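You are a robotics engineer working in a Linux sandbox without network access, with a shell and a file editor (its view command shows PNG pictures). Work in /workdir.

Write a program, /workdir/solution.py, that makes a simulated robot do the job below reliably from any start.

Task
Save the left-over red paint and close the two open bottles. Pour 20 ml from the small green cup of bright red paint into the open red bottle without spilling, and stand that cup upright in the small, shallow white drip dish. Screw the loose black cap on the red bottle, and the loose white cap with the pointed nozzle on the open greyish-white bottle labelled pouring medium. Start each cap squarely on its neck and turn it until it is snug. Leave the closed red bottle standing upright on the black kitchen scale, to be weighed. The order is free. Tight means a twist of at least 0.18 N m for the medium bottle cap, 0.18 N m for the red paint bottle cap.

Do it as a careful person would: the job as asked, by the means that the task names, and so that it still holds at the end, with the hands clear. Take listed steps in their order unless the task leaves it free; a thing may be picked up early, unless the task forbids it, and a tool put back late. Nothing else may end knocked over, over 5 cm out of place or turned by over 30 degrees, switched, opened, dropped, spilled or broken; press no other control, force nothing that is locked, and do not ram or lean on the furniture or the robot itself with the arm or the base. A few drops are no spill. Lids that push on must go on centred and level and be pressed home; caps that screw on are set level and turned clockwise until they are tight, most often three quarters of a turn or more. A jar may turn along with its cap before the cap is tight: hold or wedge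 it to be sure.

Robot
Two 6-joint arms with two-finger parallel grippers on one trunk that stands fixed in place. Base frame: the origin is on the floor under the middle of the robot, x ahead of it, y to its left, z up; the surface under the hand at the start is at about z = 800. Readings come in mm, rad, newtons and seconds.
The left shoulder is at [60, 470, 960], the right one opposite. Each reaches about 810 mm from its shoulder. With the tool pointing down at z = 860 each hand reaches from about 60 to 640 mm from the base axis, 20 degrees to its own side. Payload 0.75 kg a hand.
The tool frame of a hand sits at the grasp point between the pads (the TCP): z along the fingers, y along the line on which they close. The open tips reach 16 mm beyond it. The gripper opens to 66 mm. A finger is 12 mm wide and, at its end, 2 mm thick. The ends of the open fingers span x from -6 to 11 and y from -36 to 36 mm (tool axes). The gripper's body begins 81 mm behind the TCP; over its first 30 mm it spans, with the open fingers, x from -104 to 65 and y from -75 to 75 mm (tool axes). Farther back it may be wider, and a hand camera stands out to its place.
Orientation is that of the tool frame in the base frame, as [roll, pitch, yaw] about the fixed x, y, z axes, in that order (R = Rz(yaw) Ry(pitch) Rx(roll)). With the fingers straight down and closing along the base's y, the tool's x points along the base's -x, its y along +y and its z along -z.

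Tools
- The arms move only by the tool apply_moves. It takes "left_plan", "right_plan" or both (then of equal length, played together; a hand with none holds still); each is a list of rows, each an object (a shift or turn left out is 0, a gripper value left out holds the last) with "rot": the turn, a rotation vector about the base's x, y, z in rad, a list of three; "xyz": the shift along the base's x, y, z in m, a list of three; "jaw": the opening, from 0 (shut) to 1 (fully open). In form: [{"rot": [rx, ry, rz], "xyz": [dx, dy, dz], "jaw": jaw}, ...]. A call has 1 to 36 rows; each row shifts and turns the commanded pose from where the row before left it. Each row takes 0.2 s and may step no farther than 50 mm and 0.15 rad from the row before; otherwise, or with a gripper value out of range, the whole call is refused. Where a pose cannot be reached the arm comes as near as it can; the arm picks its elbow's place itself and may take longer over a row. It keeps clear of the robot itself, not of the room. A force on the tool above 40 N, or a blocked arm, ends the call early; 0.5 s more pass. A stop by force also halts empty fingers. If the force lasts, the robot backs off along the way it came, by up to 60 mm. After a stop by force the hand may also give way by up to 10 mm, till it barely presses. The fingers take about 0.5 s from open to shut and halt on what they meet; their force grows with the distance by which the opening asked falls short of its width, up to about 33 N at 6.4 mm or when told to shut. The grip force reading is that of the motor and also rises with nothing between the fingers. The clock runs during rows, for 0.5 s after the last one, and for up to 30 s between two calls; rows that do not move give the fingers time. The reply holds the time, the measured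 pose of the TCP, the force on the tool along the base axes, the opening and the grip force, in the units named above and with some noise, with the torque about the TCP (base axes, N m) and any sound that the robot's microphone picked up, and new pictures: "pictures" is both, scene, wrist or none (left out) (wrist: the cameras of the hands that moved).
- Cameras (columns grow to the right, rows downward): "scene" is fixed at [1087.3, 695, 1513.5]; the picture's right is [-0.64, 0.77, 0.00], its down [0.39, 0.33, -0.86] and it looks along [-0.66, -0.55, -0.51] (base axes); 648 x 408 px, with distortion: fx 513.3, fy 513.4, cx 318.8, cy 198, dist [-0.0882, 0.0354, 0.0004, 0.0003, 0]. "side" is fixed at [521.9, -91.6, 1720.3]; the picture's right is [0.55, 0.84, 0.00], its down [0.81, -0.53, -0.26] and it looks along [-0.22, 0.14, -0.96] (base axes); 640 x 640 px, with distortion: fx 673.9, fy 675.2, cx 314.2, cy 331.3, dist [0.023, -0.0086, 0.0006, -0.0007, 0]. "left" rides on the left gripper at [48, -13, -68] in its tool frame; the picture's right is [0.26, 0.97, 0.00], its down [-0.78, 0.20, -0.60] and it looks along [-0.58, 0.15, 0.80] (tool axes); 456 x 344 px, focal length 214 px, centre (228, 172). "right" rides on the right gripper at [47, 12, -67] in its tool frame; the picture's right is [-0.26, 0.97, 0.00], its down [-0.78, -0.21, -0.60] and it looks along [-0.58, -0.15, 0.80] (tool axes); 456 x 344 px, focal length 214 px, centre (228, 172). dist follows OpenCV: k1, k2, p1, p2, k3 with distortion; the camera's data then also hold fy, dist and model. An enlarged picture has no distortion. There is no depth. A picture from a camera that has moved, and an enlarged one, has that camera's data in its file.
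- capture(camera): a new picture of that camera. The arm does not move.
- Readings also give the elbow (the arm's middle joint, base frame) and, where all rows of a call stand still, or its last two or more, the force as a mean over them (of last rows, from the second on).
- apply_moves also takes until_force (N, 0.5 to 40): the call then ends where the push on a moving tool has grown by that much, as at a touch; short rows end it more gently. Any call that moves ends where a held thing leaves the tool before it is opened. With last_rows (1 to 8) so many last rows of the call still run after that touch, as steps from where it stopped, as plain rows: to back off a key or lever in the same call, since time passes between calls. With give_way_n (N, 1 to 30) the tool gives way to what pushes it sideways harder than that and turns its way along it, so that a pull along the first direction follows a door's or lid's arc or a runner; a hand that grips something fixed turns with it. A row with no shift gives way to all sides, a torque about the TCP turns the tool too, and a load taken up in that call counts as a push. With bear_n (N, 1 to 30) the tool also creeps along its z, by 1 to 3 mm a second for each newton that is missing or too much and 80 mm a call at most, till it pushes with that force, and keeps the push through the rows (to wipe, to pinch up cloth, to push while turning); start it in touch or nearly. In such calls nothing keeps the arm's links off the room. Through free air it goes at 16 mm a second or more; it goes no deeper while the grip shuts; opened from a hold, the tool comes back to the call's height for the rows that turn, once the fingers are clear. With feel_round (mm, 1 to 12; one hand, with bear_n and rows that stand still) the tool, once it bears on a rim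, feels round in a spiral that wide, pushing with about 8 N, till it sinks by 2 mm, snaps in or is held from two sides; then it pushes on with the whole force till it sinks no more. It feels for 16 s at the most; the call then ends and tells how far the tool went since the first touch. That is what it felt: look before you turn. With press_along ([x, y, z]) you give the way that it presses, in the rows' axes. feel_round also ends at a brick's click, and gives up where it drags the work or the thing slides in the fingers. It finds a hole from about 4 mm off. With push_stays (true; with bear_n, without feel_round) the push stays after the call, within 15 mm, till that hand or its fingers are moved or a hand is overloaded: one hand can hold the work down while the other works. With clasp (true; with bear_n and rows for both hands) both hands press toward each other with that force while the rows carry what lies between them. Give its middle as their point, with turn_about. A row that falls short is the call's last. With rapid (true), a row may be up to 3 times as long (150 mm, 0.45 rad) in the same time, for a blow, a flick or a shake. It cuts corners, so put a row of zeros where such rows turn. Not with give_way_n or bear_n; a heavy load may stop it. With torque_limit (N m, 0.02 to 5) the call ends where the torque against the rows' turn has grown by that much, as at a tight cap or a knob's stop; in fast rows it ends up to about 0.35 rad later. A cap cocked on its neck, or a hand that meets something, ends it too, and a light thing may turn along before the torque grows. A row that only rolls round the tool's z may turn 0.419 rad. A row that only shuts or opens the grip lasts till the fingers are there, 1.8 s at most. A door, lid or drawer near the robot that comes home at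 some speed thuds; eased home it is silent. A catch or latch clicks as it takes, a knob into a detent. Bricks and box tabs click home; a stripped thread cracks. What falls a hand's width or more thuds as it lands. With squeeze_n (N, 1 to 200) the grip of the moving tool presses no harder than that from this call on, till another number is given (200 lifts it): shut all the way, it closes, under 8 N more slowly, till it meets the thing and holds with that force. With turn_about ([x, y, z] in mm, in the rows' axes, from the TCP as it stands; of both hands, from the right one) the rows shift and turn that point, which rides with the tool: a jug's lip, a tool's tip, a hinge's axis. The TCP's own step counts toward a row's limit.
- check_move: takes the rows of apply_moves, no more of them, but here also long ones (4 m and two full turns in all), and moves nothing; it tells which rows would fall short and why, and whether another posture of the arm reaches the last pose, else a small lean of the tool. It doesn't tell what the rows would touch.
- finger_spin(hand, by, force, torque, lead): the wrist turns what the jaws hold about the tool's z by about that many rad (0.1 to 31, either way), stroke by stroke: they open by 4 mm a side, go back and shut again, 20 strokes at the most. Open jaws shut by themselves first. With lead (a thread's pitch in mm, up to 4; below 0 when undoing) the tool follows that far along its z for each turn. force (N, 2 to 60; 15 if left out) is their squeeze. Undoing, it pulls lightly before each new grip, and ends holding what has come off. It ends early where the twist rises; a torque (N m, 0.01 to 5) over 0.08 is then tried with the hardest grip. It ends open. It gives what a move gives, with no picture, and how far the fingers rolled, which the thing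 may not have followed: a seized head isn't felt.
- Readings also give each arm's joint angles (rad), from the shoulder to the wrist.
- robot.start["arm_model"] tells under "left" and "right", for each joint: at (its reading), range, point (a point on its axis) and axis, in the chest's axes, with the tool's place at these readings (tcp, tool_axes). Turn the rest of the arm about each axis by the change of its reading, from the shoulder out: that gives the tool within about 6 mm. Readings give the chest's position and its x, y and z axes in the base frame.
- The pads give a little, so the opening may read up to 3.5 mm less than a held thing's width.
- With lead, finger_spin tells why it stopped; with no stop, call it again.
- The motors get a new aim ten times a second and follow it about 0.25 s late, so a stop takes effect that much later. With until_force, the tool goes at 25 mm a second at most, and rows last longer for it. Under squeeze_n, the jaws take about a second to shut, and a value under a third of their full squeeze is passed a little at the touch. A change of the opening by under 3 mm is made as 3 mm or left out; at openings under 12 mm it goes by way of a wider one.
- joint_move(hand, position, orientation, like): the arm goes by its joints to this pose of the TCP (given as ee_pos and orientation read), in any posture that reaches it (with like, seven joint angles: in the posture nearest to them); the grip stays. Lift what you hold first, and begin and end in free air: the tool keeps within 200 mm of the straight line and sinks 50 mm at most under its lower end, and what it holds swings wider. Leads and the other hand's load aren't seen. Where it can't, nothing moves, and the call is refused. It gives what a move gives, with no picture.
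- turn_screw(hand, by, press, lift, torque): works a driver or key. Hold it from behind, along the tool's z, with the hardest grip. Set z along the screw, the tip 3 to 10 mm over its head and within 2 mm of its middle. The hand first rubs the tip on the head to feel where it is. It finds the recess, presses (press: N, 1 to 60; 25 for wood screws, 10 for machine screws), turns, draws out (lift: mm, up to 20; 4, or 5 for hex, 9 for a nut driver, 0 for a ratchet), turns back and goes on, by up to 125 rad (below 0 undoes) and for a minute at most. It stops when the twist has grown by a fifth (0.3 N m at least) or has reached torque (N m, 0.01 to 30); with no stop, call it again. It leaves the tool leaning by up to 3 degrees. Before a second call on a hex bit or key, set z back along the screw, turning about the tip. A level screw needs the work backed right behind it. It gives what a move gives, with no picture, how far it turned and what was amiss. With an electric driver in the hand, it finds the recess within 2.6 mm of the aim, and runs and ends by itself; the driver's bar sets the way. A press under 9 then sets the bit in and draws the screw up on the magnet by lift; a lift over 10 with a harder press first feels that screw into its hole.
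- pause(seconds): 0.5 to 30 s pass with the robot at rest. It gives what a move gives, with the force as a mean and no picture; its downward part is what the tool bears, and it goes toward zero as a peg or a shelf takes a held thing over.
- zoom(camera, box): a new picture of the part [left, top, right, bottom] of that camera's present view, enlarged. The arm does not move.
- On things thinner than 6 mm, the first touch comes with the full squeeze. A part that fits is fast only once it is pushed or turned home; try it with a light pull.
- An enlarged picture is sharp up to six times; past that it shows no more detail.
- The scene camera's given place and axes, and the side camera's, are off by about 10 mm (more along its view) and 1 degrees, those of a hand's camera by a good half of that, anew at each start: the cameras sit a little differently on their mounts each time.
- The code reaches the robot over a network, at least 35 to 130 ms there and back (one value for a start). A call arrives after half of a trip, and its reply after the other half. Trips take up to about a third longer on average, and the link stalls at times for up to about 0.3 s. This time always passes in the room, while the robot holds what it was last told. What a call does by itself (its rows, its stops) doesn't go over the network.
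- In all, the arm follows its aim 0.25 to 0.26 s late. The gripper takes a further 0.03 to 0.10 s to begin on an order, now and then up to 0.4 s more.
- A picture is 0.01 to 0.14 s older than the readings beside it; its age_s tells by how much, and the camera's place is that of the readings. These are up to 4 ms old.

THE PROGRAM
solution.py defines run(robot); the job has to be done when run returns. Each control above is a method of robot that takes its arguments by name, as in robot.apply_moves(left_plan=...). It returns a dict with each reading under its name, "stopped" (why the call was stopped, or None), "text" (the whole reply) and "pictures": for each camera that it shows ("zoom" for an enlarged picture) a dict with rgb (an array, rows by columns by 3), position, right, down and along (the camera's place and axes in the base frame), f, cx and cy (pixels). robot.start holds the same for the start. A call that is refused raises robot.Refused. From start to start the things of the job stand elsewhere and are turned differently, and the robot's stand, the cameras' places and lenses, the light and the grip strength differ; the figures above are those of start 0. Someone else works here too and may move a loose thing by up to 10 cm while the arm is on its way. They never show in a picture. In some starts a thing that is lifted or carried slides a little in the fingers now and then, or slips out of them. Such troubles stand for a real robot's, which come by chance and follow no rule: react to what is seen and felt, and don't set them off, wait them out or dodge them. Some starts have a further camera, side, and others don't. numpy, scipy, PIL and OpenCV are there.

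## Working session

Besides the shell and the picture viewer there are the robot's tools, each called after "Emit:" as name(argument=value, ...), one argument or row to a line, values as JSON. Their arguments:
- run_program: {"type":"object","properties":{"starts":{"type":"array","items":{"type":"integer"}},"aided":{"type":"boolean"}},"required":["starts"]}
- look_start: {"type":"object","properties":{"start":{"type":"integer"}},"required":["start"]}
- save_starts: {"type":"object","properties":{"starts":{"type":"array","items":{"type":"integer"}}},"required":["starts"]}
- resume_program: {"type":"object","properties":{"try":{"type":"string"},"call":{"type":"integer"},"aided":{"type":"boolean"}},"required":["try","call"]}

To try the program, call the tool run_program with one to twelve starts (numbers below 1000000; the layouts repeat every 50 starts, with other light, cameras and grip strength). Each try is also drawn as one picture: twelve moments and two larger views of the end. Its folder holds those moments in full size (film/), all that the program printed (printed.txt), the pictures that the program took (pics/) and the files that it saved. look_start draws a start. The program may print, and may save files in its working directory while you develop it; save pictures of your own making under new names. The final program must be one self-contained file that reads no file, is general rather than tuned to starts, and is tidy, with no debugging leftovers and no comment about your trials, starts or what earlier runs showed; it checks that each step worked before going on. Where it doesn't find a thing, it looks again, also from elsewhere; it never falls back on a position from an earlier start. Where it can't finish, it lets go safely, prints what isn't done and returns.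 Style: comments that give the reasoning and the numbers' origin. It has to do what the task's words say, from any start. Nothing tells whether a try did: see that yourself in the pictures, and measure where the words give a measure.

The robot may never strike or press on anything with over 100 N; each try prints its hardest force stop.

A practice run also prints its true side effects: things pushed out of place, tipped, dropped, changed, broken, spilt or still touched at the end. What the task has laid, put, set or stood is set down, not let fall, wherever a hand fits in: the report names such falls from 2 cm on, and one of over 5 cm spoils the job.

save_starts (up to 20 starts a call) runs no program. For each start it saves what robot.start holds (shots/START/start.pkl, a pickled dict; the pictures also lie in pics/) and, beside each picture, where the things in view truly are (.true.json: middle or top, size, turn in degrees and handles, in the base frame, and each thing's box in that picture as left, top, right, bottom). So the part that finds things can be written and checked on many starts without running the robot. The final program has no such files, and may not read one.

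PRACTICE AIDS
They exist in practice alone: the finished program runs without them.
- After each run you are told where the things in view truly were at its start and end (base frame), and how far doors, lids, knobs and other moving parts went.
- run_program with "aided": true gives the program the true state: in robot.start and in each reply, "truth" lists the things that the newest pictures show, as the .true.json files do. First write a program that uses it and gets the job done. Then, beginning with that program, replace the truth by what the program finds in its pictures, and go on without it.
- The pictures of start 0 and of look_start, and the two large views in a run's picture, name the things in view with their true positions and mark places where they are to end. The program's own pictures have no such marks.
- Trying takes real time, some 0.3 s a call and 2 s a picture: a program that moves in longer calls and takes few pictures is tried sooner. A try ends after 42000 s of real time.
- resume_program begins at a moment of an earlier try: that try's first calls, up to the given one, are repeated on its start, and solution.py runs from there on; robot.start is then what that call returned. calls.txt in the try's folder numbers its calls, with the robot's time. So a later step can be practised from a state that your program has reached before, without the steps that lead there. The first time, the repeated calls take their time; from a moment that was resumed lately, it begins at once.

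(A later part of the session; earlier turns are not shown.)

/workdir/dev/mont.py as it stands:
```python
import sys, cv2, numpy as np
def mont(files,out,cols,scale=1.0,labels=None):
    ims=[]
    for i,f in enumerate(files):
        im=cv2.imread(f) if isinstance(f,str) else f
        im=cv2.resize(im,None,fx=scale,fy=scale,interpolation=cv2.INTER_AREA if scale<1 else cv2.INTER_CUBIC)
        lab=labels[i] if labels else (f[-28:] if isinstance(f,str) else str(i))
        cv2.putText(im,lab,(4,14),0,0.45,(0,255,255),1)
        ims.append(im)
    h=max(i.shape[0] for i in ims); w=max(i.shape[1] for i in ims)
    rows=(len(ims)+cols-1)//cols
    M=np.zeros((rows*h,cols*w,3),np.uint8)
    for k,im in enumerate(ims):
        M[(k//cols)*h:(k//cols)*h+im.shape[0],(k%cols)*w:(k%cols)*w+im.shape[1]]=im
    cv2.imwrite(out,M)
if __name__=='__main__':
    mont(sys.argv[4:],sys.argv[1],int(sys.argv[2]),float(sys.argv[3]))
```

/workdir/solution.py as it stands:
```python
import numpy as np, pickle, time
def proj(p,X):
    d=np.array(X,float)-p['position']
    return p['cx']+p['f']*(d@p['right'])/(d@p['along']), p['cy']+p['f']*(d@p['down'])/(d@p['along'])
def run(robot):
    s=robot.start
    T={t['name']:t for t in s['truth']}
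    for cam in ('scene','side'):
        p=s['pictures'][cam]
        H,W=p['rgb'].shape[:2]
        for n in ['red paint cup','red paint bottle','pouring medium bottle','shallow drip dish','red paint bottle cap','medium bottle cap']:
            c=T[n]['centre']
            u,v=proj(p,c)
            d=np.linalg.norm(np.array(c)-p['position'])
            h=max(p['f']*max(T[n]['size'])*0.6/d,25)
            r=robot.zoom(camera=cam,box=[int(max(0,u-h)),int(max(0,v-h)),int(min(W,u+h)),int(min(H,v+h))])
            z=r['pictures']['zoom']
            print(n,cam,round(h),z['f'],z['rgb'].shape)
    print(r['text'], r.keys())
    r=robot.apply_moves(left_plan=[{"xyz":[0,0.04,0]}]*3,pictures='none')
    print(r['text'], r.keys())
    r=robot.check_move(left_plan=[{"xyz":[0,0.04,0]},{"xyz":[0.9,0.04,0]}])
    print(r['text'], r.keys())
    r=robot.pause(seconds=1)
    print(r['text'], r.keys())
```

View /workdir/dev/m1.png

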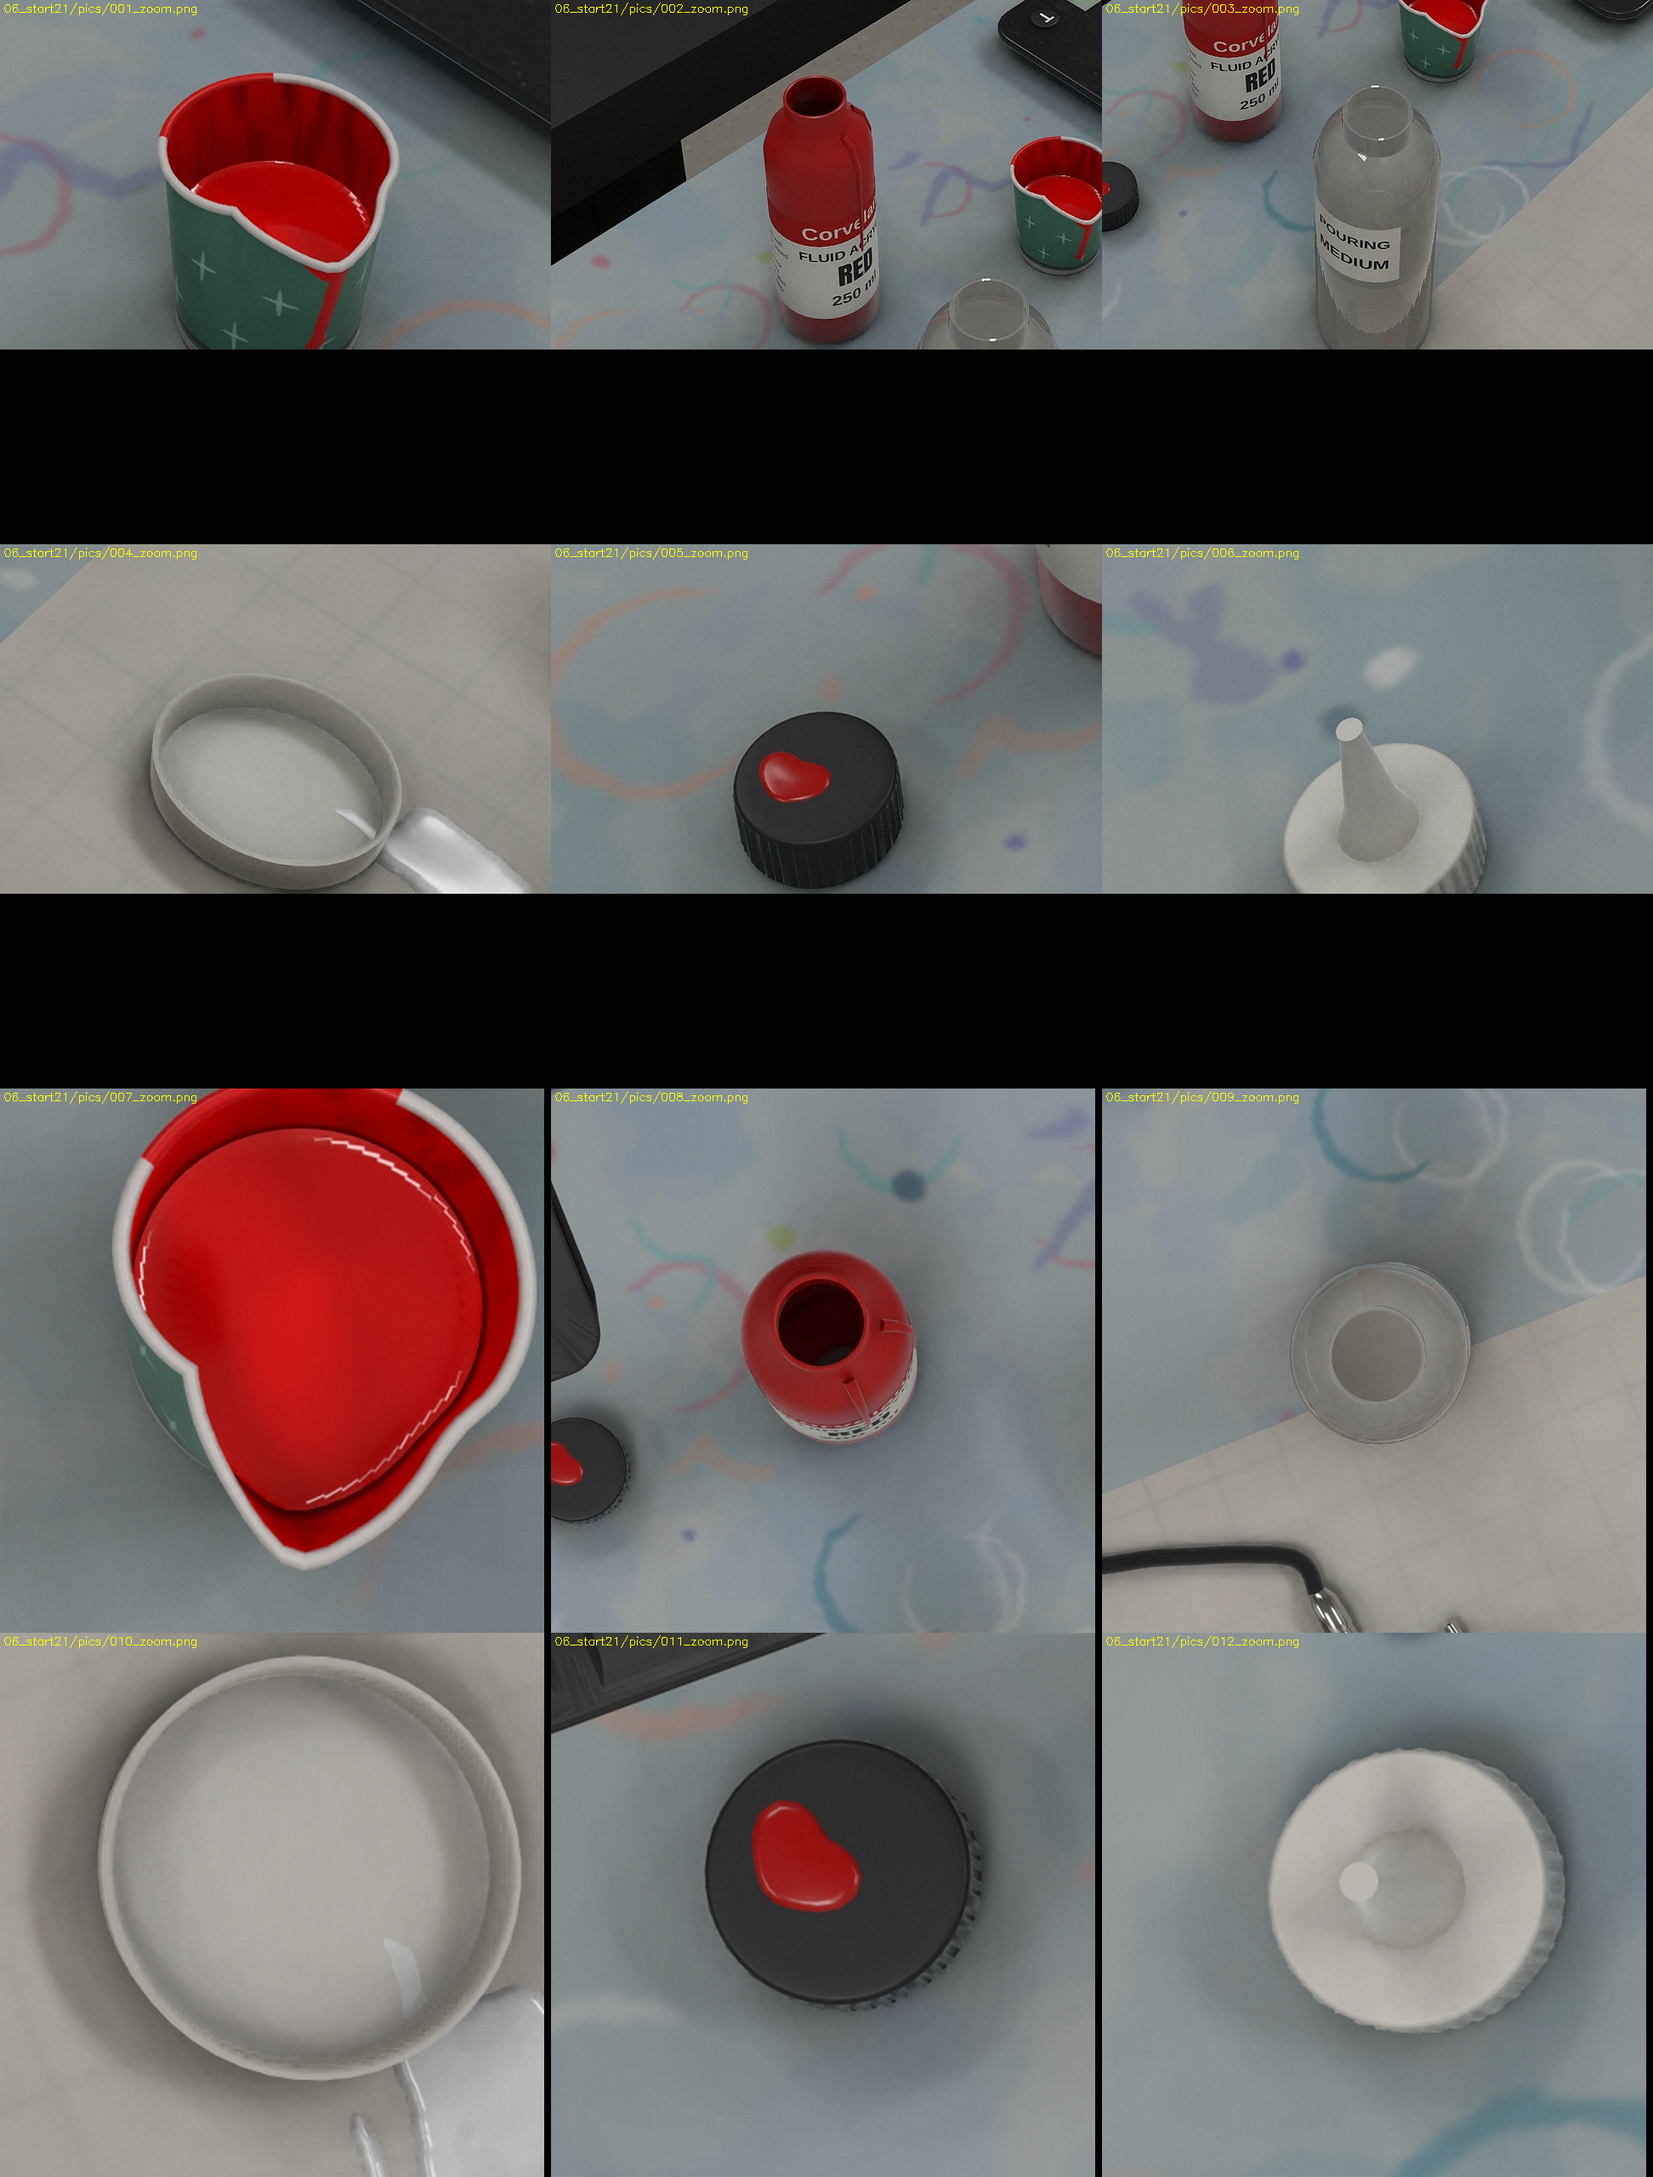

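```bash
cd /workdir; cat > dev/base0.py <<'E'
import numpy as np, pickle, time, cv2
from scipy.spatial.transform import Rotation as Rot
def rx(a): return Rot.from_rotvec([a,0,0]).as_matrix()
def ry(a): return Rot.from_rotvec([0,a,0]).as_matrix()
def rz(a): return Rot.from_rotvec([0,0,a]).as_matrix()
def rv(R): return Rot.from_matrix(R).as_rotvec()
def mat(v): return Rot.from_rotvec(v).as_matrix()
SG={'left':1,'right':-1}
L1,L2,L3,OFF=305.9,300.0,199.7,0.1965
LO=np.array([-3.054,-1.815,0.035,-3.054,-1.832,-3.054]); HI=np.array([3.054,1.221,3.106,3.054,2.199,3.054])
def shoulder(h): return np.array([60,470*SG[h],960.])
def fk(h,q):
    s=SG[h]; A=rz(-s*q[0])
    e=shoulder(h)+A@ry(q[1]+OFF)@[0,0,L1]
    F=A@ry(q[1]+q[2]); w=e+F@[0,0,L2]
    R=F@rz(-s*q[3])@ry(q[4])@rz(-s*q[5])
    return w+R[:,2]*L3,R
def wrap(a): return (a+np.pi)%(2*np.pi)-np.pi
def ik(h,p,R,like=None):
    s=SG[h]; w=np.array(p)-R[:,2]*L3-shoulder(h)
    az=np.arctan2(w[1],w[0]); r=np.hypot(w[0],w[1]); d=np.linalg.norm(w)
    c=(d*d-L1*L1-L2*L2)/(2*L1*L2)
    if abs(c)>1: return None
    b=np.arccos(c); up=np.arctan2(r,w[2])-np.arctan2(L2*np.sin(b),L1+L2*np.cos(b))
    M=(rz(az)@ry(up+b)).T@R
    out=[]
    for k in (1,-1):
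        q6=k*np.arccos(np.clip(M[2,2],-1,1)); a=np.arctan2(k*M[1,2],k*M[0,2]); cc=np.arctan2(k*M[2,1],-k*M[2,0])
        q=np.array([-s*az,up-OFF,b+OFF,-s*a,q6,-s*cc])
        if (q>LO).all() and (q<HI).all(): out.append(q)
    if not out: return None
    like=np.zeros(6) if like is None else like
    return min(out,key=lambda q:np.abs(q-like)[3]*2+np.abs(q-like)[5]*0.5)
def tool(az,tilt=0,roll=0):
    return rz(az)@ry(np.pi-tilt)@rz(roll)
def azim(h,p): return np.arctan2(p[1]-shoulder(h)[1],p[0]-shoulder(h)[0])
class Bot:
    def __init__(s,robot): s.r=robot; s.last=robot.start; s.log=[]; s.truth={}; s.take(robot.start)
    def take(s,r,tag=''):
        if 'left_ee_pos' in r: s.last=r
        for t in r.get('truth') or []: s.truth[t['name']]=t
        if r.get('stopped'): print('STOPPED',r['stopped'])
        return r
    def pose(s,h): return np.array(s.last[h+'_ee_pos']),Rot.from_euler('xyz',s.last[h+'_orientation']).as_matrix()
    def q(s,h): return np.delete(np.array(s.last[h+'_joint angles']),2)
    def rows(s,h,rows,**k):
        for i in range(0,len(rows),36):
            r=s.take(s.r.apply_moves(**{h+'_plan':rows[i:i+36]},**k))
            if r['stopped']: break
        return r
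    def shift(s,h,d,w=(0,0,0),v=30,wv=0.12,still=0,jaw=None,**k):
        n=int(max(1,np.ceil(np.linalg.norm(d)/v),np.ceil(np.linalg.norm(w)/wv)))
        row={'xyz':list(np.array(d,float)/n/1000),'rot':list(np.array(w,float)/n)}
        if jaw is not None: row['jaw']=jaw
        return s.rows(h,[row]*n+[{'xyz':[0,0,0]}]*still,**k)
    def err(s,h,p,R):
        p0,R0=s.pose(h); return np.array(p)-p0, rv(R@R0.T)
    def line(s,h,p,R,**k):
        return s.shift(h,*s.err(h,p,R),**k)
    def servo(s,h,p,R,tol=0.7,n=8,verbose=False,gain=1,**k):
        s.line(h,p,R,**k)
        for i in range(n):
            d,w=s.err(h,p,R)
            if verbose: print('   ',d.round(1),np.degrees(w).round(2))
            if np.linalg.norm(d)<tol and np.linalg.norm(w)<0.01: break
            s.shift(h,d*gain,w*gain,still=1)
        return i
    def joint(s,h,p,R,v=40,wv=0.13):
        q0=s.q(h); q1=ik(h,p,R,q0)
        assert q1 is not None,('ik',h,p)
        n=2
        while True:
            P=[fk(h,q0+(q1-q0)*t) for t in np.linspace(0,1,n+1)]
            D=[(b[0]-a[0],rv(b[1]@a[1].T)) for a,b in zip(P,P[1:])]
            if max(np.linalg.norm(d) for d,w in D)<v and max(np.linalg.norm(w) for d,w in D)<wv: break
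            n+=1
        return s.rows(h,[{'xyz':list(d/1000),'rot':list(w)} for d,w in D])
    def jaw(s,h,j,**k): return s.rows(h,[{'jaw':j},{'jaw':j}],**k)
    def cap(s,cam,tag='',box=None):
        r=s.take(s.r.capture(camera=cam) if box is None else s.r.zoom(camera=cam,box=[int(b) for b in box]))
        p=dict(r['pictures'][cam if box is None else 'zoom']); p['cam']=cam; p['tag']=tag
        p['read']={k:v for k,v in s.last.items() if k not in('pictures','text','truth','arm_model')}; p['truth']=r.get('truth')
        s.log.append(p); return p
    def save(s): pickle.dump(s.log,open('log.pkl','wb'))
E
cat dev/base0.py - > solution.py <<'E'
def run(robot):
    np.set_printoptions(suppress=True,precision=2,linewidth=150)
    b=Bot(robot)
    for h in SG: print(fk(h,b.q(h))[0],b.pose(h)[0],rv(fk(h,b.q(h))[1]@b.pose(h)[1].T),ik(h,*b.pose(h))-b.q(h))
    for h in SG:
        b.joint(h,[300,470*SG[h],1150],tool(0)); print(b.err(h,[300,470*SG[h],1150],tool(0)))
    b.cap('side','map'); b.cap('scene','map')
    for bx in ([0,0,320,320],[320,0,640,320],[0,320,320,640],[320,320,640,640]): b.cap('side','tile',bx)
    for h in SG:
        s=SG[h]
        for p,tilt,roll in [((350,150,1100),0,0),((350,100,1030),0,0),((350,100,1030),0,1.2),((350,100,1030),0,-1.2),((350,100,1030),0,2.6),((330,250,1000),-0.5,0),((400,250,950),-0.3,0),((450,250,900),0,0),((480,200,1020),0,0),((350,330,880),0,0),((560,130,1040),0.5,0),((560,130,1040),0.5,2.6),((400,50,1080),0.9,2.8),((400,0,1090),1.2,2.8),((350,150,1100),0,0)]:
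            p=np.array(p)*[1,s,1]
            if h=='right' and p[2]<1000: p[2]+=25
            R=tool(azim(h,p),tilt,roll)
            if ik(h,p,R) is None: print('no ik',p); continue
            if np.linalg.norm(b.pose(h)[0]-p)>100 and b.pose(h)[0][2]<1000: b.shift(h,[0,0,1010-b.pose(h)[0][2]])
            b.joint(h,p,R)
            print(h,p,tilt,roll,b.q(h),b.last[h+'_wrist_force'],b.last[h+'_wrist_torque'])
            d,w=b.err(h,p,R); print('   first',d,np.degrees(w))
            b.servo(h,p,R,verbose=True,n=6)
            b.cap(h,'pose')
        b.jaw(h,0); b.cap(h,'shut'); b.cap(h,'shutzoom',[150,80,310,200]); b.jaw(h,0.5); b.cap(h,'half'); b.jaw(h,1)
        b.joint(h,[300,470*s,1150],tool(0))
    b.save()
E
```

```text
(no output)
```

Emit:
run_program(
  starts=[21],
  aided=true,
)

```text
start 21: the program ran to its end; ended at 287 s after 255 calls; force stops 0; side effects: none; picture: runs/007_start21/film.png
truly, at the start (base frame, mm): red paint cup middle [417.0, 74.0, 827.0], turned -44.0 degrees; red paint bottle middle [360.0, -43.0, 874.0], turned 88.0 degrees; shallow drip dish middle [596.0, 162.0, 806.0], turned -42.0 degrees; pouring medium bottle middle [513.0, -82.0, 880.0], turned 1.0 degrees; kitchen scale pan top [398.0, 250.0, 818.0], turned -90.0 degrees; kitchen scale tare button middle [294.0, 195.0, 819.0], slid to -0.0 (shut 0.0, open 2.0); red paint bottle cap middle [360.0, -140.0, 808.0], turned -90.0 degrees; medium bottle cap middle [370.0, -250.0, 823.0], turned -90.0 degrees; kitchen scale middle [380.0, 250.0, 809.0], turned -90.0 degrees
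truly, at the end (base frame, mm): red paint cup middle [417.0, 74.0, 827.0], turned -44.0 degrees; red paint bottle middle [360.0, -43.0, 874.0], turned 88.0 degrees; shallow drip dish middle [596.0, 162.0, 806.0], turned -42.0 degrees; pouring medium bottle middle [513.0, -82.0, 880.0], turned 1.0 degrees; kitchen scale pan top [398.0, 250.0, 818.0], turned -90.0 degrees; turntable middle [400.0, 680.0, 866.0], turned to -0.0 degrees (shut 0.0, open 360.0); small empty cup middle [300.0, -660.0, 827.0], turned -90.0 degrees; turntable base middle [400.0, 680.0, 826.0], turned -90.0 degrees; medium bottle cap middle [370.0, -250.0, 823.0], turned -90.0 degrees; kitchen scale middle [380.0, 250.0, 809.0], turned -90.0 degrees; kitchen scale tare button middle [294.0, 195.0, 819.0], slid to -0.0 (shut 0.0, open 2.0)
truly, parts that move: kitchen scale tare button slides from 0 (shut) to 2 (open) mm: -0 at the start, -0 to -0 on the way, -0 at the end; turntable turns from 0 (shut) to 360 (open) degrees: -0 at the start, -0 to -0 on the way, -0 at the end; airbrush trigger slides from 0 (shut) to 4 (open) mm: -0 at the start, -0 to -0 on the way, -0 at the end
] [-0.17  0.23 -0.07]
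    [ 0.2 -0.6  1.4] [ 0.23 -0.19 -0.07]
    [1.  0.4 4.2] [ 0.45 -0.53 -0.07]
    [1.1 0.4 4.1] [ 0.3  -0.63 -0.07]
    [0.  0.  1.6] [ 0.14 -0.39 -0.19]
right [ 350 -330  905] 0 0 [ 0.45  0.    2.09 -0.    1.04  0.  ] [12.9, 7.2, -0.6] [-0.22, 0.25, 0.0]
   first [-0.3 -0.2 -6.2] [-0.09  0.4  -0.05]
    [ 1.   0.6 -3.2] [-0.22  0.66 -0.05]
    [ 1.   0.6 -3. ] [-0.32  0.74 -0.16]
    [1.8 1.2 1.3] [ 0.02 -0.12  0.18]
    [0.1 0.3 0.7] [ 0.04 -0.17  0.18]
    [-0.1  0.5  0.3] [ 0.1  -0.27  0.07]
right [ 560 -130 1040] 0.5 0 [ 0.59  0.55  0.91  0.    1.18 -0.  ] [-20.5, -14.9, -8.5] [-0.26, 0.29, 0.0]
   first [-0.3  4.1 -3.8] [-0.26  0.24  0.28]
    [-0.6 -0.8 -2.2] [-0.31  0.41  0.19]
    [-0.7 -1.8  1.1] [ 0.04 -0.11 -0.21]
    [-1.2 -2.   3.1] [ 0.1  -0.   -0.27]
    [-1.  -1.6  3.8] [-0.   -0.14  0.05]
    [ 0.2 -0.5  4.8] [ 0.42 -0.48  0.13]
    [ 0.4 -0.3  4.7] [ 0.48 -0.57  0.19]
right [ 560 -130 1040] 0.5 2.6 [ 0.61  0.64  0.66 -0.04  1.4   2.61] [0.8, 1.4, 4.9] [-0.3, 0.27, -0.02]
   first [  4.1   1.4 -22. ] [ 3.7  -2.21  0.47]
    [-3.9 -1.8 21.2] [ 1.04 -2.06  0.78]
    [ 0.9  0.6 -0.8] [-0.3   0.29 -0.38]
    [ 1.   2.1 -2.8] [-0.27  0.05 -0.07]
    [ 0.7  1.9 -3.6] [-0.28  0.17  0.09]
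    [ 0.   0.  -8.9] [-0.19  1.03  0.13]
    [ 1.3 -0.7 -5.7] [-0.15  0.34  0.07]
right [ 400  -50 1080] 0.9 2.8 [0.89 0.13 1.62 0.01 0.52 2.79] [11.8, 14.5, 3.8] [-0.32, 0.15, 0.01]
   first [-5.2 -2.5 13.5] [ 1.41 -0.99  0.12]
    [ 0.6 -0.3  0.8] [-0.18 -0.08  0.16]
    [ 1.4 -0.9  0.7] [-0.03  0.09 -0.32]
    [ 0.7 -0.1  0.6] [-0.12 -0.09 -0.13]
    [-0.9  1.1  0.6] [-0.03  0.09  0.37]
    [-0.4  0.8  0.3] [ 0.11  0.26 -0.11]
    [1.  2.  1.4] [ 0.61 -0.25 -0.06]
right [ 400    0 1090] 1.2 2.8 [0.94 0.14 1.68 0.02 0.09 2.78] [3.2, 2.7, 7.6] [-0.3, 0.26, -0.04]
   first [ -0.8   0.8 -21.7] [-1.67  1.53 -0.  ]
    [ 0.3  0.1 -1.2] [-0.46 -0.    0.32]
    [ 1.  -0.1  2.3] [ 0.22  0.1  -0.09]
    [ 1.7 -0.3  3.3] [ 0.29 -0.39 -0.19]
    [ 0.8 -0.1  2.6] [ 0.25 -0.09 -0.44]
    [-0.8  0.8  2.4] [ 0.15 -0.24  0.11]
    [-1.7  0.6  0.7] [ 0.01 -0.07  0.41]
right [ 350 -150 1100] 0 0 [0.84 0.32 0.98 0.01 1.88 0.01] [-15.7, -17.2, -15.3] [0.32, -0.2, -0.02]
   first [ 1.8 -3.  -6.8] [ 1.47 -1.62  0.23]
    [-2.6 -4.1 10.9] [ 1.34 -1.34 -0.  ]
    [-1.   0.2 -0.7] [ 0.02 -0.14 -0.06]
    [-0.9  0.6 -0.3] [-0.06 -0.07 -0.06]
    [-0.5  0.9  0.3] [-0.06 -0.07 -0.06]
    [-0.3  1.   0.2] [-0.06 -0.07 -0.06]
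    [ 0.8 -0.1 -0.2] [ 0.33  0.36 -0.06]
```

```bash
cd /workdir; head -75 runs/007_start21/printed.txt; ls runs/007_start21; sed -n 8,30p runs/007_start21/calls.txt | tr '\n' ';'
```

```text
[ 278.47   83.79 1154.29] [ 278.2   84.1 1154.9] [ 0.  0. -0.] [ 0. -0.  0. -0. -0.  0.]
[ 271.23 -102.62 1154.98] [ 271.5 -103.2 1155.1] [-0.  0.  0.] [-0. -0.  0. -0. -0.  0.]
(array([-2.5, -2.5, -4.6]), array([ 0.02, -0.01, -0.  ]))
(array([-3. ,  1.9, -3.3]), array([-0.01, -0.01, -0.  ]))
left [ 350  150 1100] 0 0 [0.83 0.26 1.1  0.01 1.79 0.  ] [-13.1, 14.0, -12.2] [0.05, 0.03, 0.01]
   first [ 3.3 -3.3  0.2] [ 0.22 -0.24 -0.11]
    [0.5 1.3 0.5] [0.24 0.34 0.06]
    [0.1 1.8 0.4] [0.07 0.18 0.12]
    [-0.7  1.5  0.2] [0.07 0.18 0.12]
    [-0.4  0.1  0.4] [ 0.05 -0.23  0.  ]
left [ 350  100 1030] 0 0 [ 0.9   0.38  1.13  0.    1.63 -0.  ] [3.8, -3.1, 7.3] [0.28, 0.25, -0.03]
   first [ 0.  -3.9 -5.8] [ 0.35  0.02 -0.31]
    [1.5 0.7 3.4] [-0.37 -0.17  0.32]
    [1.6 0.8 3.5] [-0.37 -0.18  0.09]
    [-0.1  0.   1.5] [-0.33 -0.14 -0.08]
    [-0.7 -0.1  1.3] [-0.2  -0.11 -0.08]
    [-1.1  1.   1.3] [ 0.15 -0.   -0.14]
    [-1.2  0.9  1.2] [ 0.15 -0.   -0.14]
left [ 350  100 1030] 0 1.2 [ 0.9   0.4   1.11  0.02  1.65 -1.21] [-5.6, 8.6, -6.9] [-0.11, -0.14, 0.04]
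   first [ 2.  -1.8 -2.2] [-0.03 -1.62 -0.07]
    [-2.   0.1 -2.2] [ 0.48 -0.31  0.43]
    [0.4 0.6 3.2] [-0.3  -0.06 -0.08]
    [0.5 0.5 3.1] [-0.35 -0.03 -0.08]
    [0.4 0.3 2.9] [-0.3  -0.06 -0.08]
    [ 0.3 -0.4  1.7] [-0.41 -0.13 -0.08]
    [ 0.3 -0.4  0.9] [-0.25 -0.09  0.43]
left [ 350  100 1030] 0 -1.2 [ 0.92  0.44  1.   -0.04  1.76  1.2 ] [-14.7, 17.0, -10.2] [-0.14, -0.25, -0.03]
   first [  1.6  -1.6 -15.8] [-4.1  -0.21  0.33]
    [-2.5  2.4 13.1] [-1.42 -1.15 -0.43]
    [-0.2  0.1 -0.2] [ 0.31  0.09 -0.04]
left [ 350  100 1030] 0 2.6 [ 0.92  0.44  1.01 -0.03  1.75 -2.59] [4.4, -3.5, 4.5] [0.25, 0.38, 0.03]
   first [  0.5  -1.8 -13. ] [-3.54 -0.68 -0.15]
    [-0.4  2.4 12.8] [-1.22 -0.7   0.04]
    [-0.2 -0.3  1.5] [ 0.04 -0.14  0.15]
    [ 0.1 -0.8  1. ] [ 0.02 -0.19  0.15]
    [-0.1 -0.9 -0.4] [-0.09  0.03 -0.37]
    [-0.1 -0.4 -2.1] [ 0.01  0.12 -0.08]
    [-0.2 -0.2 -2.4] [0.01 0.12 0.03]
left [ 330  250 1000] -0.5 0 [ 0.7   0.35  1.39 -0.02  1.96 -0.  ] [14.8, -13.5, 1.5] [-0.13, -0.27, -0.05]
   first [ 0.4  1.6 -0.1] [-2.79 -1.79  1.05]
    [ 1.2 -0.8 -2.1] [-0.43 -0.24  0.15]
    [-0.2 -0.8 -0.6] [ 0.1  -0.01 -0.28]
    [ 0.  -0.7 -0.6] [ 0.17  0.08 -0.34]
    [ 0.1 -0.3  0.3] [ 0.32  0.03 -0.08]
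left [400 250 950] -0.3 0 [ 0.58  0.37  1.43 -0.    1.64 -0.  ] [-13.3, 9.5, -3.2] [0.1, 0.34, 0.02]
   first [ 6.3 -2.3 -7.7] [-0.1   0.2   0.42]
    [-0.4 -0.4  0.8] [0.08 0.29 0.1 ]
    [-2.4  0.4  0.3] [ 0.23  0.19 -0.47]
    [-1.7  1.3  0.1] [ 0.08  0.29 -0.19]
    [-1.5  1.1  0.3] [0.07 0.16 0.2 ]
    [ 1.  -0.3  2.8] [-0.24 -0.32  0.2 ]
    [ 1.5 -0.2  2.7] [-0.12 -0.54  0.01]
left [450 250 900] 0 0 [ 0.52  0.41  1.56 -0.    1.19  0.01] [18.3, -10.7, -1.0] [0.06, 0.34, 0.03]
   first [ 0.2 -0.2  4.4] [-0.57 -0.6  -0.23]
    [-0.8 -0.7  0.8] [ 0.33  0.4  -0.11]
    [ 0.3 -1.2  0.6] [ 0.19  0.16 -0.23]
    [ 1.3 -0.8  0.1] [-0.18  0.1   0.17]
    [ 0.1  0.1 -3.7] [-0.18  0.1   0.17]
    [ 0.   1.5 -4.2] [0.29 0.1  0.17]
    [-1.2  2.5 -3.9] [ 0.52  0.5  -0.11]
left [ 480  200 1020] 0 0 [ 0.57  0.49  0.96 -0.    1.66 -0.  ] [-19.1, 12.7, -10.0] [-0.07, -0.35, 0.02]
   first [  0.   -2.6 -15.3] [ 0.94  1.64 -0.1 ]
    [-1.4  0.9 -3.6] [0.3  0.63 0.07]
    [-0.8  0.5 -0.9] [-0.01  0.15  0.07]
    [ 0.5 -0.3  2.1] [-0.25 -0.45  0.07]
    [0.1 0.7 3.3] [-0.08 -0.29  0.07]
    [0.3 0.5 3.4] [-0.08 -0.29  0.07]
    [0.6 0.2 3.2] [-0.2  -0.48  0.07]
left [350 330 880] 0 0 [ 0.46  0.04  2.13 -0.01  0.97  0.01] [13.1, -7.1, -1.0] [0.05, 0.37, 0.08]
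   first [ 1.1  0.7 -9.2] [-0.27  0.58  0.22]
    [-0.3 -1.8 -7.5] [ 0.44  1.12 -0.24]
    [ 0.4 -0.8 -0.1] [ 0.36  0.27 -0.3 ]
    [ 1.7 -1.3  1.5] [ 0.11 -0.24 -0.07]
    [ 0.7 -0.2  1.1] [-0.07 -0.22  0.33]
    [0.3 0.  0.9] [-0.11 -0.14 -0.07]
calls.txt
film
film.png
log.pkl
pics
printed.txt
solution.py
8 7.0 s zoom;9 9.8 s apply_moves;10 10.7 s apply_moves;11 11.8 s apply_moves;12 12.8 s apply_moves;13 13.8 s apply_moves;14 13.9 s capture;15 15.1 s apply_moves;16 15.9 s apply_moves;17 17.0 s apply_moves;18 18.0 s apply_moves;19 19.0 s apply_moves;20 20.0 s apply_moves;21 21.1 s apply_moves;22 22.1 s apply_moves;23 22.2 s capture;24 24.8 s apply_moves;25 25.6 s apply_moves;26 26.7 s apply_moves;27 27.8 s apply_moves;28 28.8 s apply_moves;29 29.8 s apply_moves;30 30.9 s apply_moves;
```

```bash
cd /workdir; python3 dev/mont.py dev/m1.png 4 1 $(ls runs/007_start21/pics/*_left.png | tail -n +2| head -16)
```

```text
(no output)
```

View /workdir/dev/m1.png

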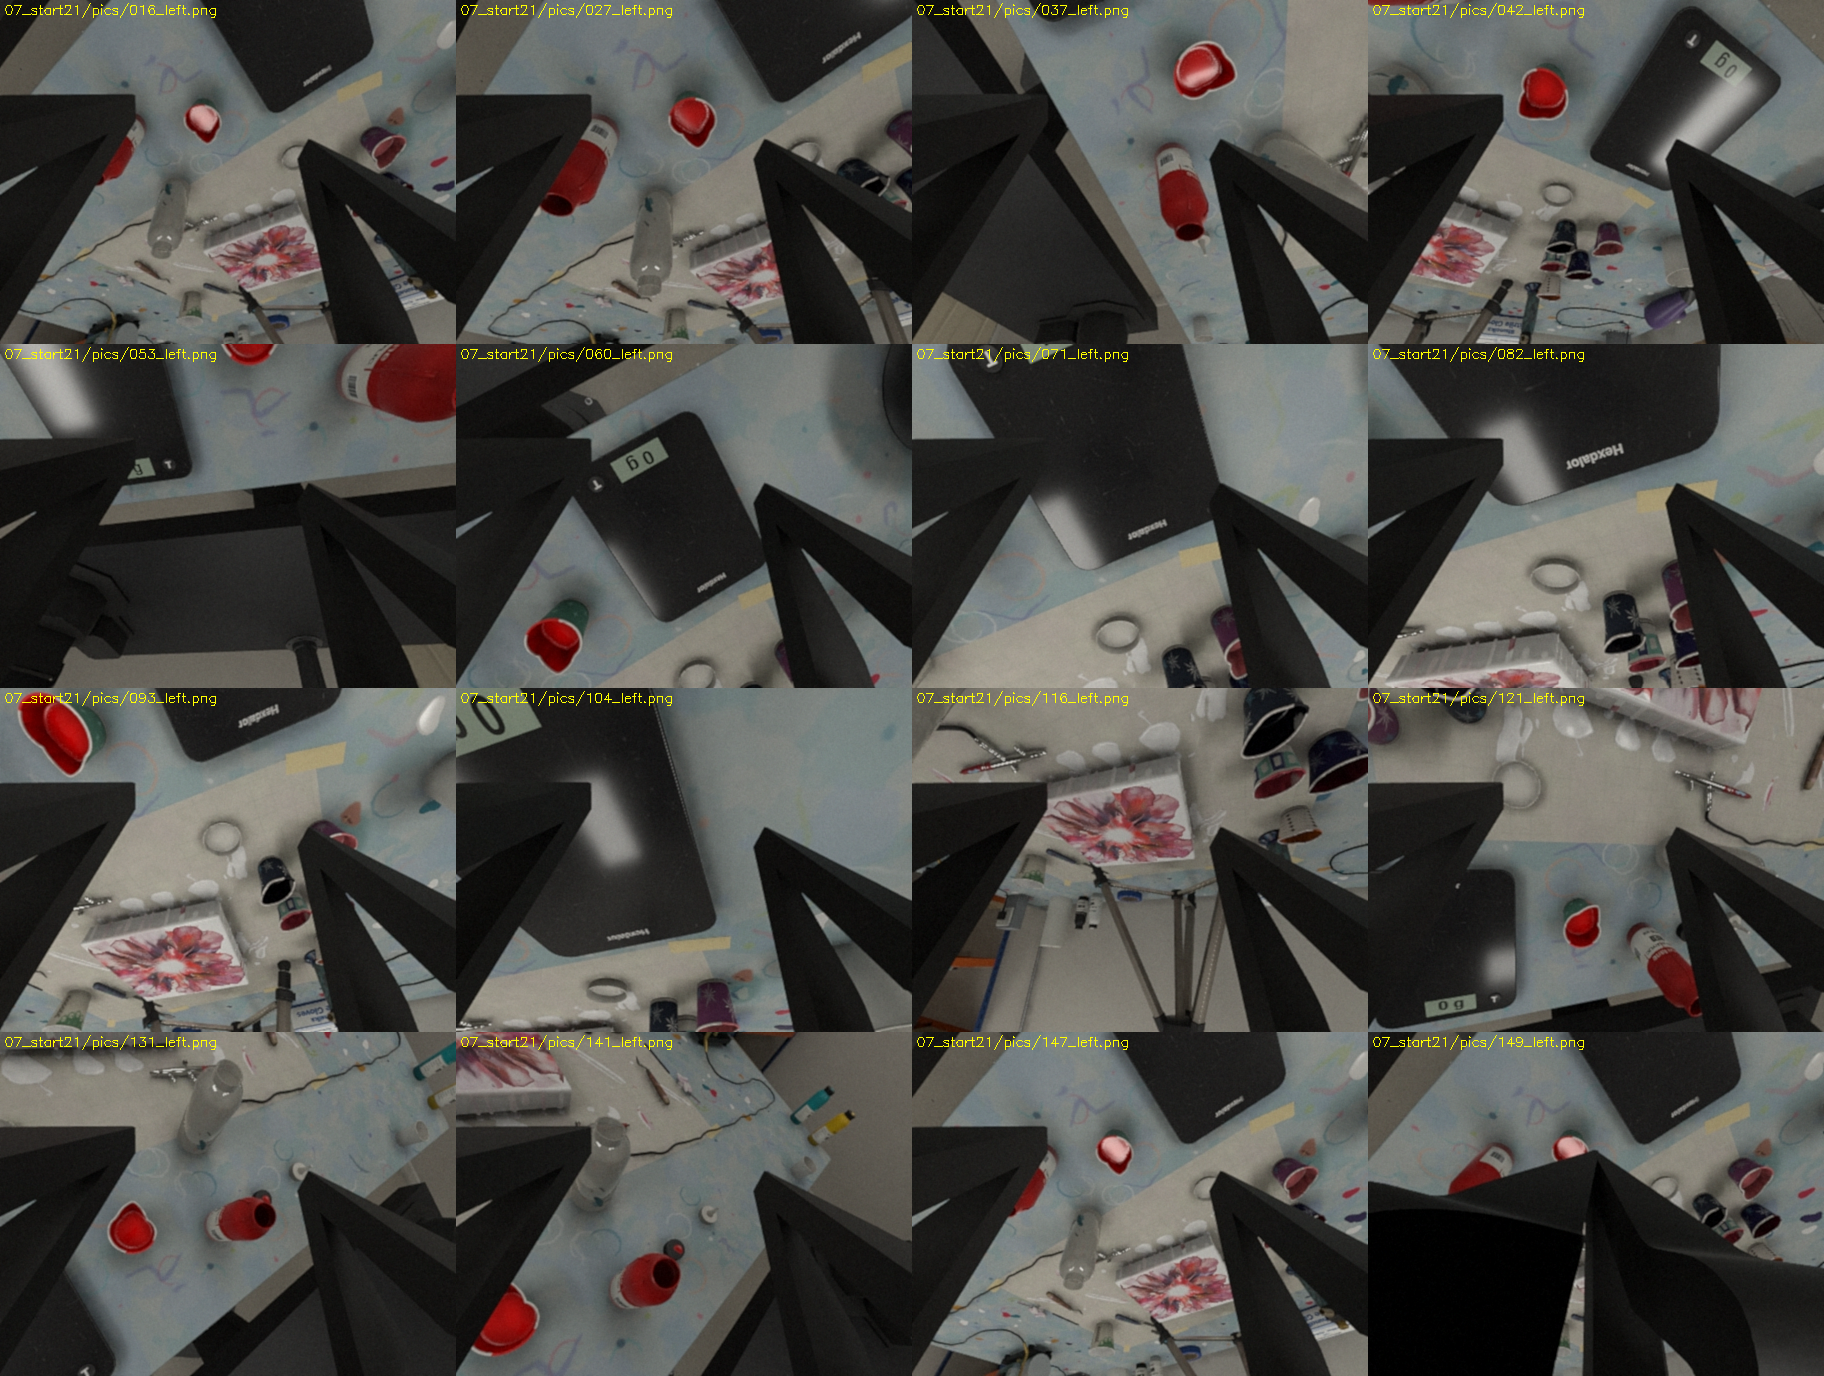

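```bash
cd /workdir; cat dev/base0.py - > solution.py <<'E'
def run(robot):
    np.set_printoptions(suppress=True,precision=2,linewidth=150)
    b=Bot(robot); rng=np.random.default_rng(0); out=[]
    b.joint('right',[300,-470,1150],tool(0))
    h='left'; qc=np.delete(np.array(robot.start['arm_model'][h]['at']),2)
    def go(q1,tag,still=2,n=None):
        nonlocal qc
        n=n or 1
        while True:
            P=[fk(h,qc+(q1-qc)*t) for t in np.linspace(0,1,n+1)]
            D=[(y[0]-x[0],rv(y[1]@x[1].T)) for x,y in zip(P,P[1:])]
            if max(np.linalg.norm(d) for d,w in D)<40 and max(np.linalg.norm(w) for d,w in D)<0.13: break
            n+=1
        r=b.rows(h,[{'xyz':list(d/1000),'rot':list(w)} for d,w in D]+[{'xyz':[0,0,0]}]*still)
        qc=q1.copy()
        out.append(dict(tag=tag,qc=qc.copy(),q=b.q(h),p=r[h+'_ee_pos'],o=r[h+'_orientation'],F=r.get(h+'_mean force',r[h+'_wrist_force']),T=r[h+'_wrist_torque'],t=r['time_s']))
    for k,(p,tilt,roll) in enumerate([((400,150,1020),0,0),((350,300,900),0,0.5),((500,200,1050),0.8,0.3)]):
        q0=ik(h,p,tool(azim(h,p),tilt,roll))
        go(q0,'go')
        for i in range(3): go(q0,'wait')
        st=np.array([0.003,0.003,0.004,0.005,0.005,0.005])
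        seq=list(range(1,9))+list(range(7,-9,-1))+list(range(-7,1))
        if k<2:
            for a in seq: go(q0+a*st,'stair%d'%k)
        for i in range(25): go(q0+rng.uniform(-8,8,6)*st,'rand%d'%k)
    pickle.dump(out,open('log.pkl','wb'))
E
```

```text
(no output)
```

Emit:
run_program(
  starts=[21,3],
)

```text
start 21: the program ran to its end; ended at 192 s after 152 calls; force stops 0; side effects: none; picture: runs/008_start21/film.png
truly, at the start (base frame, mm): red paint cup middle [417.0, 74.0, 827.0], turned -44.0 degrees; red paint bottle middle [360.0, -43.0, 874.0], turned 88.0 degrees; shallow drip dish middle [596.0, 162.0, 806.0], turned -42.0 degrees; pouring medium bottle middle [513.0, -82.0, 880.0], turned 1.0 degrees; kitchen scale pan top [398.0, 250.0, 818.0], turned -90.0 degrees; kitchen scale tare button middle [294.0, 195.0, 819.0], slid to -0.0 (shut 0.0, open 2.0); red paint bottle cap middle [360.0, -140.0, 808.0], turned -90.0 degrees; medium bottle cap middle [370.0, -250.0, 823.0], turned -90.0 degrees; kitchen scale middle [380.0, 250.0, 809.0], turned -90.0 degrees
truly, at the end (base frame, mm): red paint cup middle [417.0, 74.0, 827.0], turned -44.0 degrees; red paint bottle middle [360.0, -43.0, 874.0], turned 88.0 degrees; shallow drip dish middle [596.0, 162.0, 806.0], turned -42.0 degrees; pouring medium bottle middle [513.0, -82.0, 880.0], turned 1.0 degrees; kitchen scale pan top [398.0, 250.0, 818.0], turned -90.0 degrees; kitchen scale middle [380.0, 250.0, 809.0], turned -90.0 degrees; salmon paint cup middle [647.0, 300.0, 827.0], turned -90.0 degrees; navy paint cup middle [682.0, 213.0, 827.0], turned -90.0 degrees; kitchen scale tare button middle [294.0, 195.0, 819.0], slid to -0.0 (shut 0.0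, open 2.0); rose paint cup middle [762.0, 226.0, 827.0], turned -90.0 degrees; empty pouring cup middle [620.0, 470.0, 842.0], turned -90.0 degrees; magenta paint cup middle [774.0, 294.0, 827.0], turned -90.0 degrees; small empty cup middle [300.0, -660.0, 827.0], turned -90.0 degrees; medium bottle cap middle [370.0, -250.0, 823.0], turned -90.0 degrees; airbrush middle [610.0, -141.0, 806.0], turned 82.0 degrees; airbrush trigger middle [643.0, -135.0, 807.0], slid to -0.0 (shut 0.0, open 4.0)
truly, parts that move: kitchen scale tare button slides from 0 (shut) to 2 (open) mm: -0 at the start, -0 to -0 on the way, -0 at the end; airbrush trigger slides from 0 (shut) to 4 (open) mm: -0 at the start, -0 to -0 on the way, -0 at the end; turntable turns from 0 (shut) to 360 (open) degrees: -0 at the start, -0 to -0 on the way, -0 at the end

start 3: the program ran to its end; ended at 186 s after 152 calls; force stops 0; side effects: none; picture: runs/008_start3/film.png
truly, at the start (base frame, mm): red paint cup middle [317.0, 128.0, 827.0], turned 21.0 degrees; red paint bottle middle [376.0, -22.0, 874.0], turned 168.0 degrees; shallow drip dish middle [458.0, 130.0, 806.0], turned -11.0 degrees; pouring medium bottle middle [497.0, -123.0, 880.0], turned 178.0 degrees; kitchen scale pan top [398.0, 300.0, 818.0], turned -90.0 degrees; red paint bottle cap middle [360.0, -90.0, 808.0], turned -90.0 degrees; medium bottle cap middle [370.0, -200.0, 823.0], turned -90.0 degrees; kitchen scale tare button middle [294.0, 245.0, 819.0], slid to -0.0 (shut 0.0, open 2.0); kitchen scale middle [380.0, 300.0, 809.0], turned -90.0 degrees
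truly, at the end (base frame, mm): red paint cup middle [317.0, 128.0, 827.0], turned 21.0 degrees; red paint bottle middle [376.0, -22.0, 874.0], turned 168.0 degrees; shallow drip dish middle [458.0, 130.0, 806.0], turned -11.0 degrees; pouring medium bottle middle [497.0, -123.0, 880.0], turned 178.0 degrees; kitchen scale pan top [398.0, 300.0, 818.0], turned -90.0 degrees; kitchen scale middle [380.0, 300.0, 809.0], turned -90.0 degrees; navy paint cup middle [682.0, 263.0, 827.0], turned -90.0 degrees; salmon paint cup middle [647.0, 350.0, 827.0], turned -90.0 degrees; kitchen scale tare button middle [294.0, 245.0, 819.0], slid to -0.0 (shut 0.0, open 2.0); rose paint cup middle [761.0, 276.0, 827.0], turned -90.0 degrees; small empty cup middle [300.0, -610.0, 827.0], turned -90.0 degrees; magenta paint cup middle [774.0, 344.0, 827.0], turned -90.0 degrees; empty pouring cup middle [620.0, 520.0, 842.0], turned -90.0 degrees; airbrush middle [610.0, -91.0, 806.0], turned 82.0 degrees; airbrush trigger middle [643.0, -84.0, 807.0], slid to -0.0 (shut 0.0, open 4.0); red paint bottle cap middle [360.0, -90.0, 808.0], turned -90.0 degrees
truly, parts that move: kitchen scale tare button slides from 0 (shut) to 2 (open) mm: -0 at the start, -0 to -0 on the way, -0 at the end; airbrush trigger slides from 0 (shut) to 4 (open) mm: -0 at the start, -0 to -0 on the way, -0 at the end; turntable turns from 0 (shut) to 360 (open) degrees: -0 at the start, -0 to -0 on the way, -0 at the end
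```

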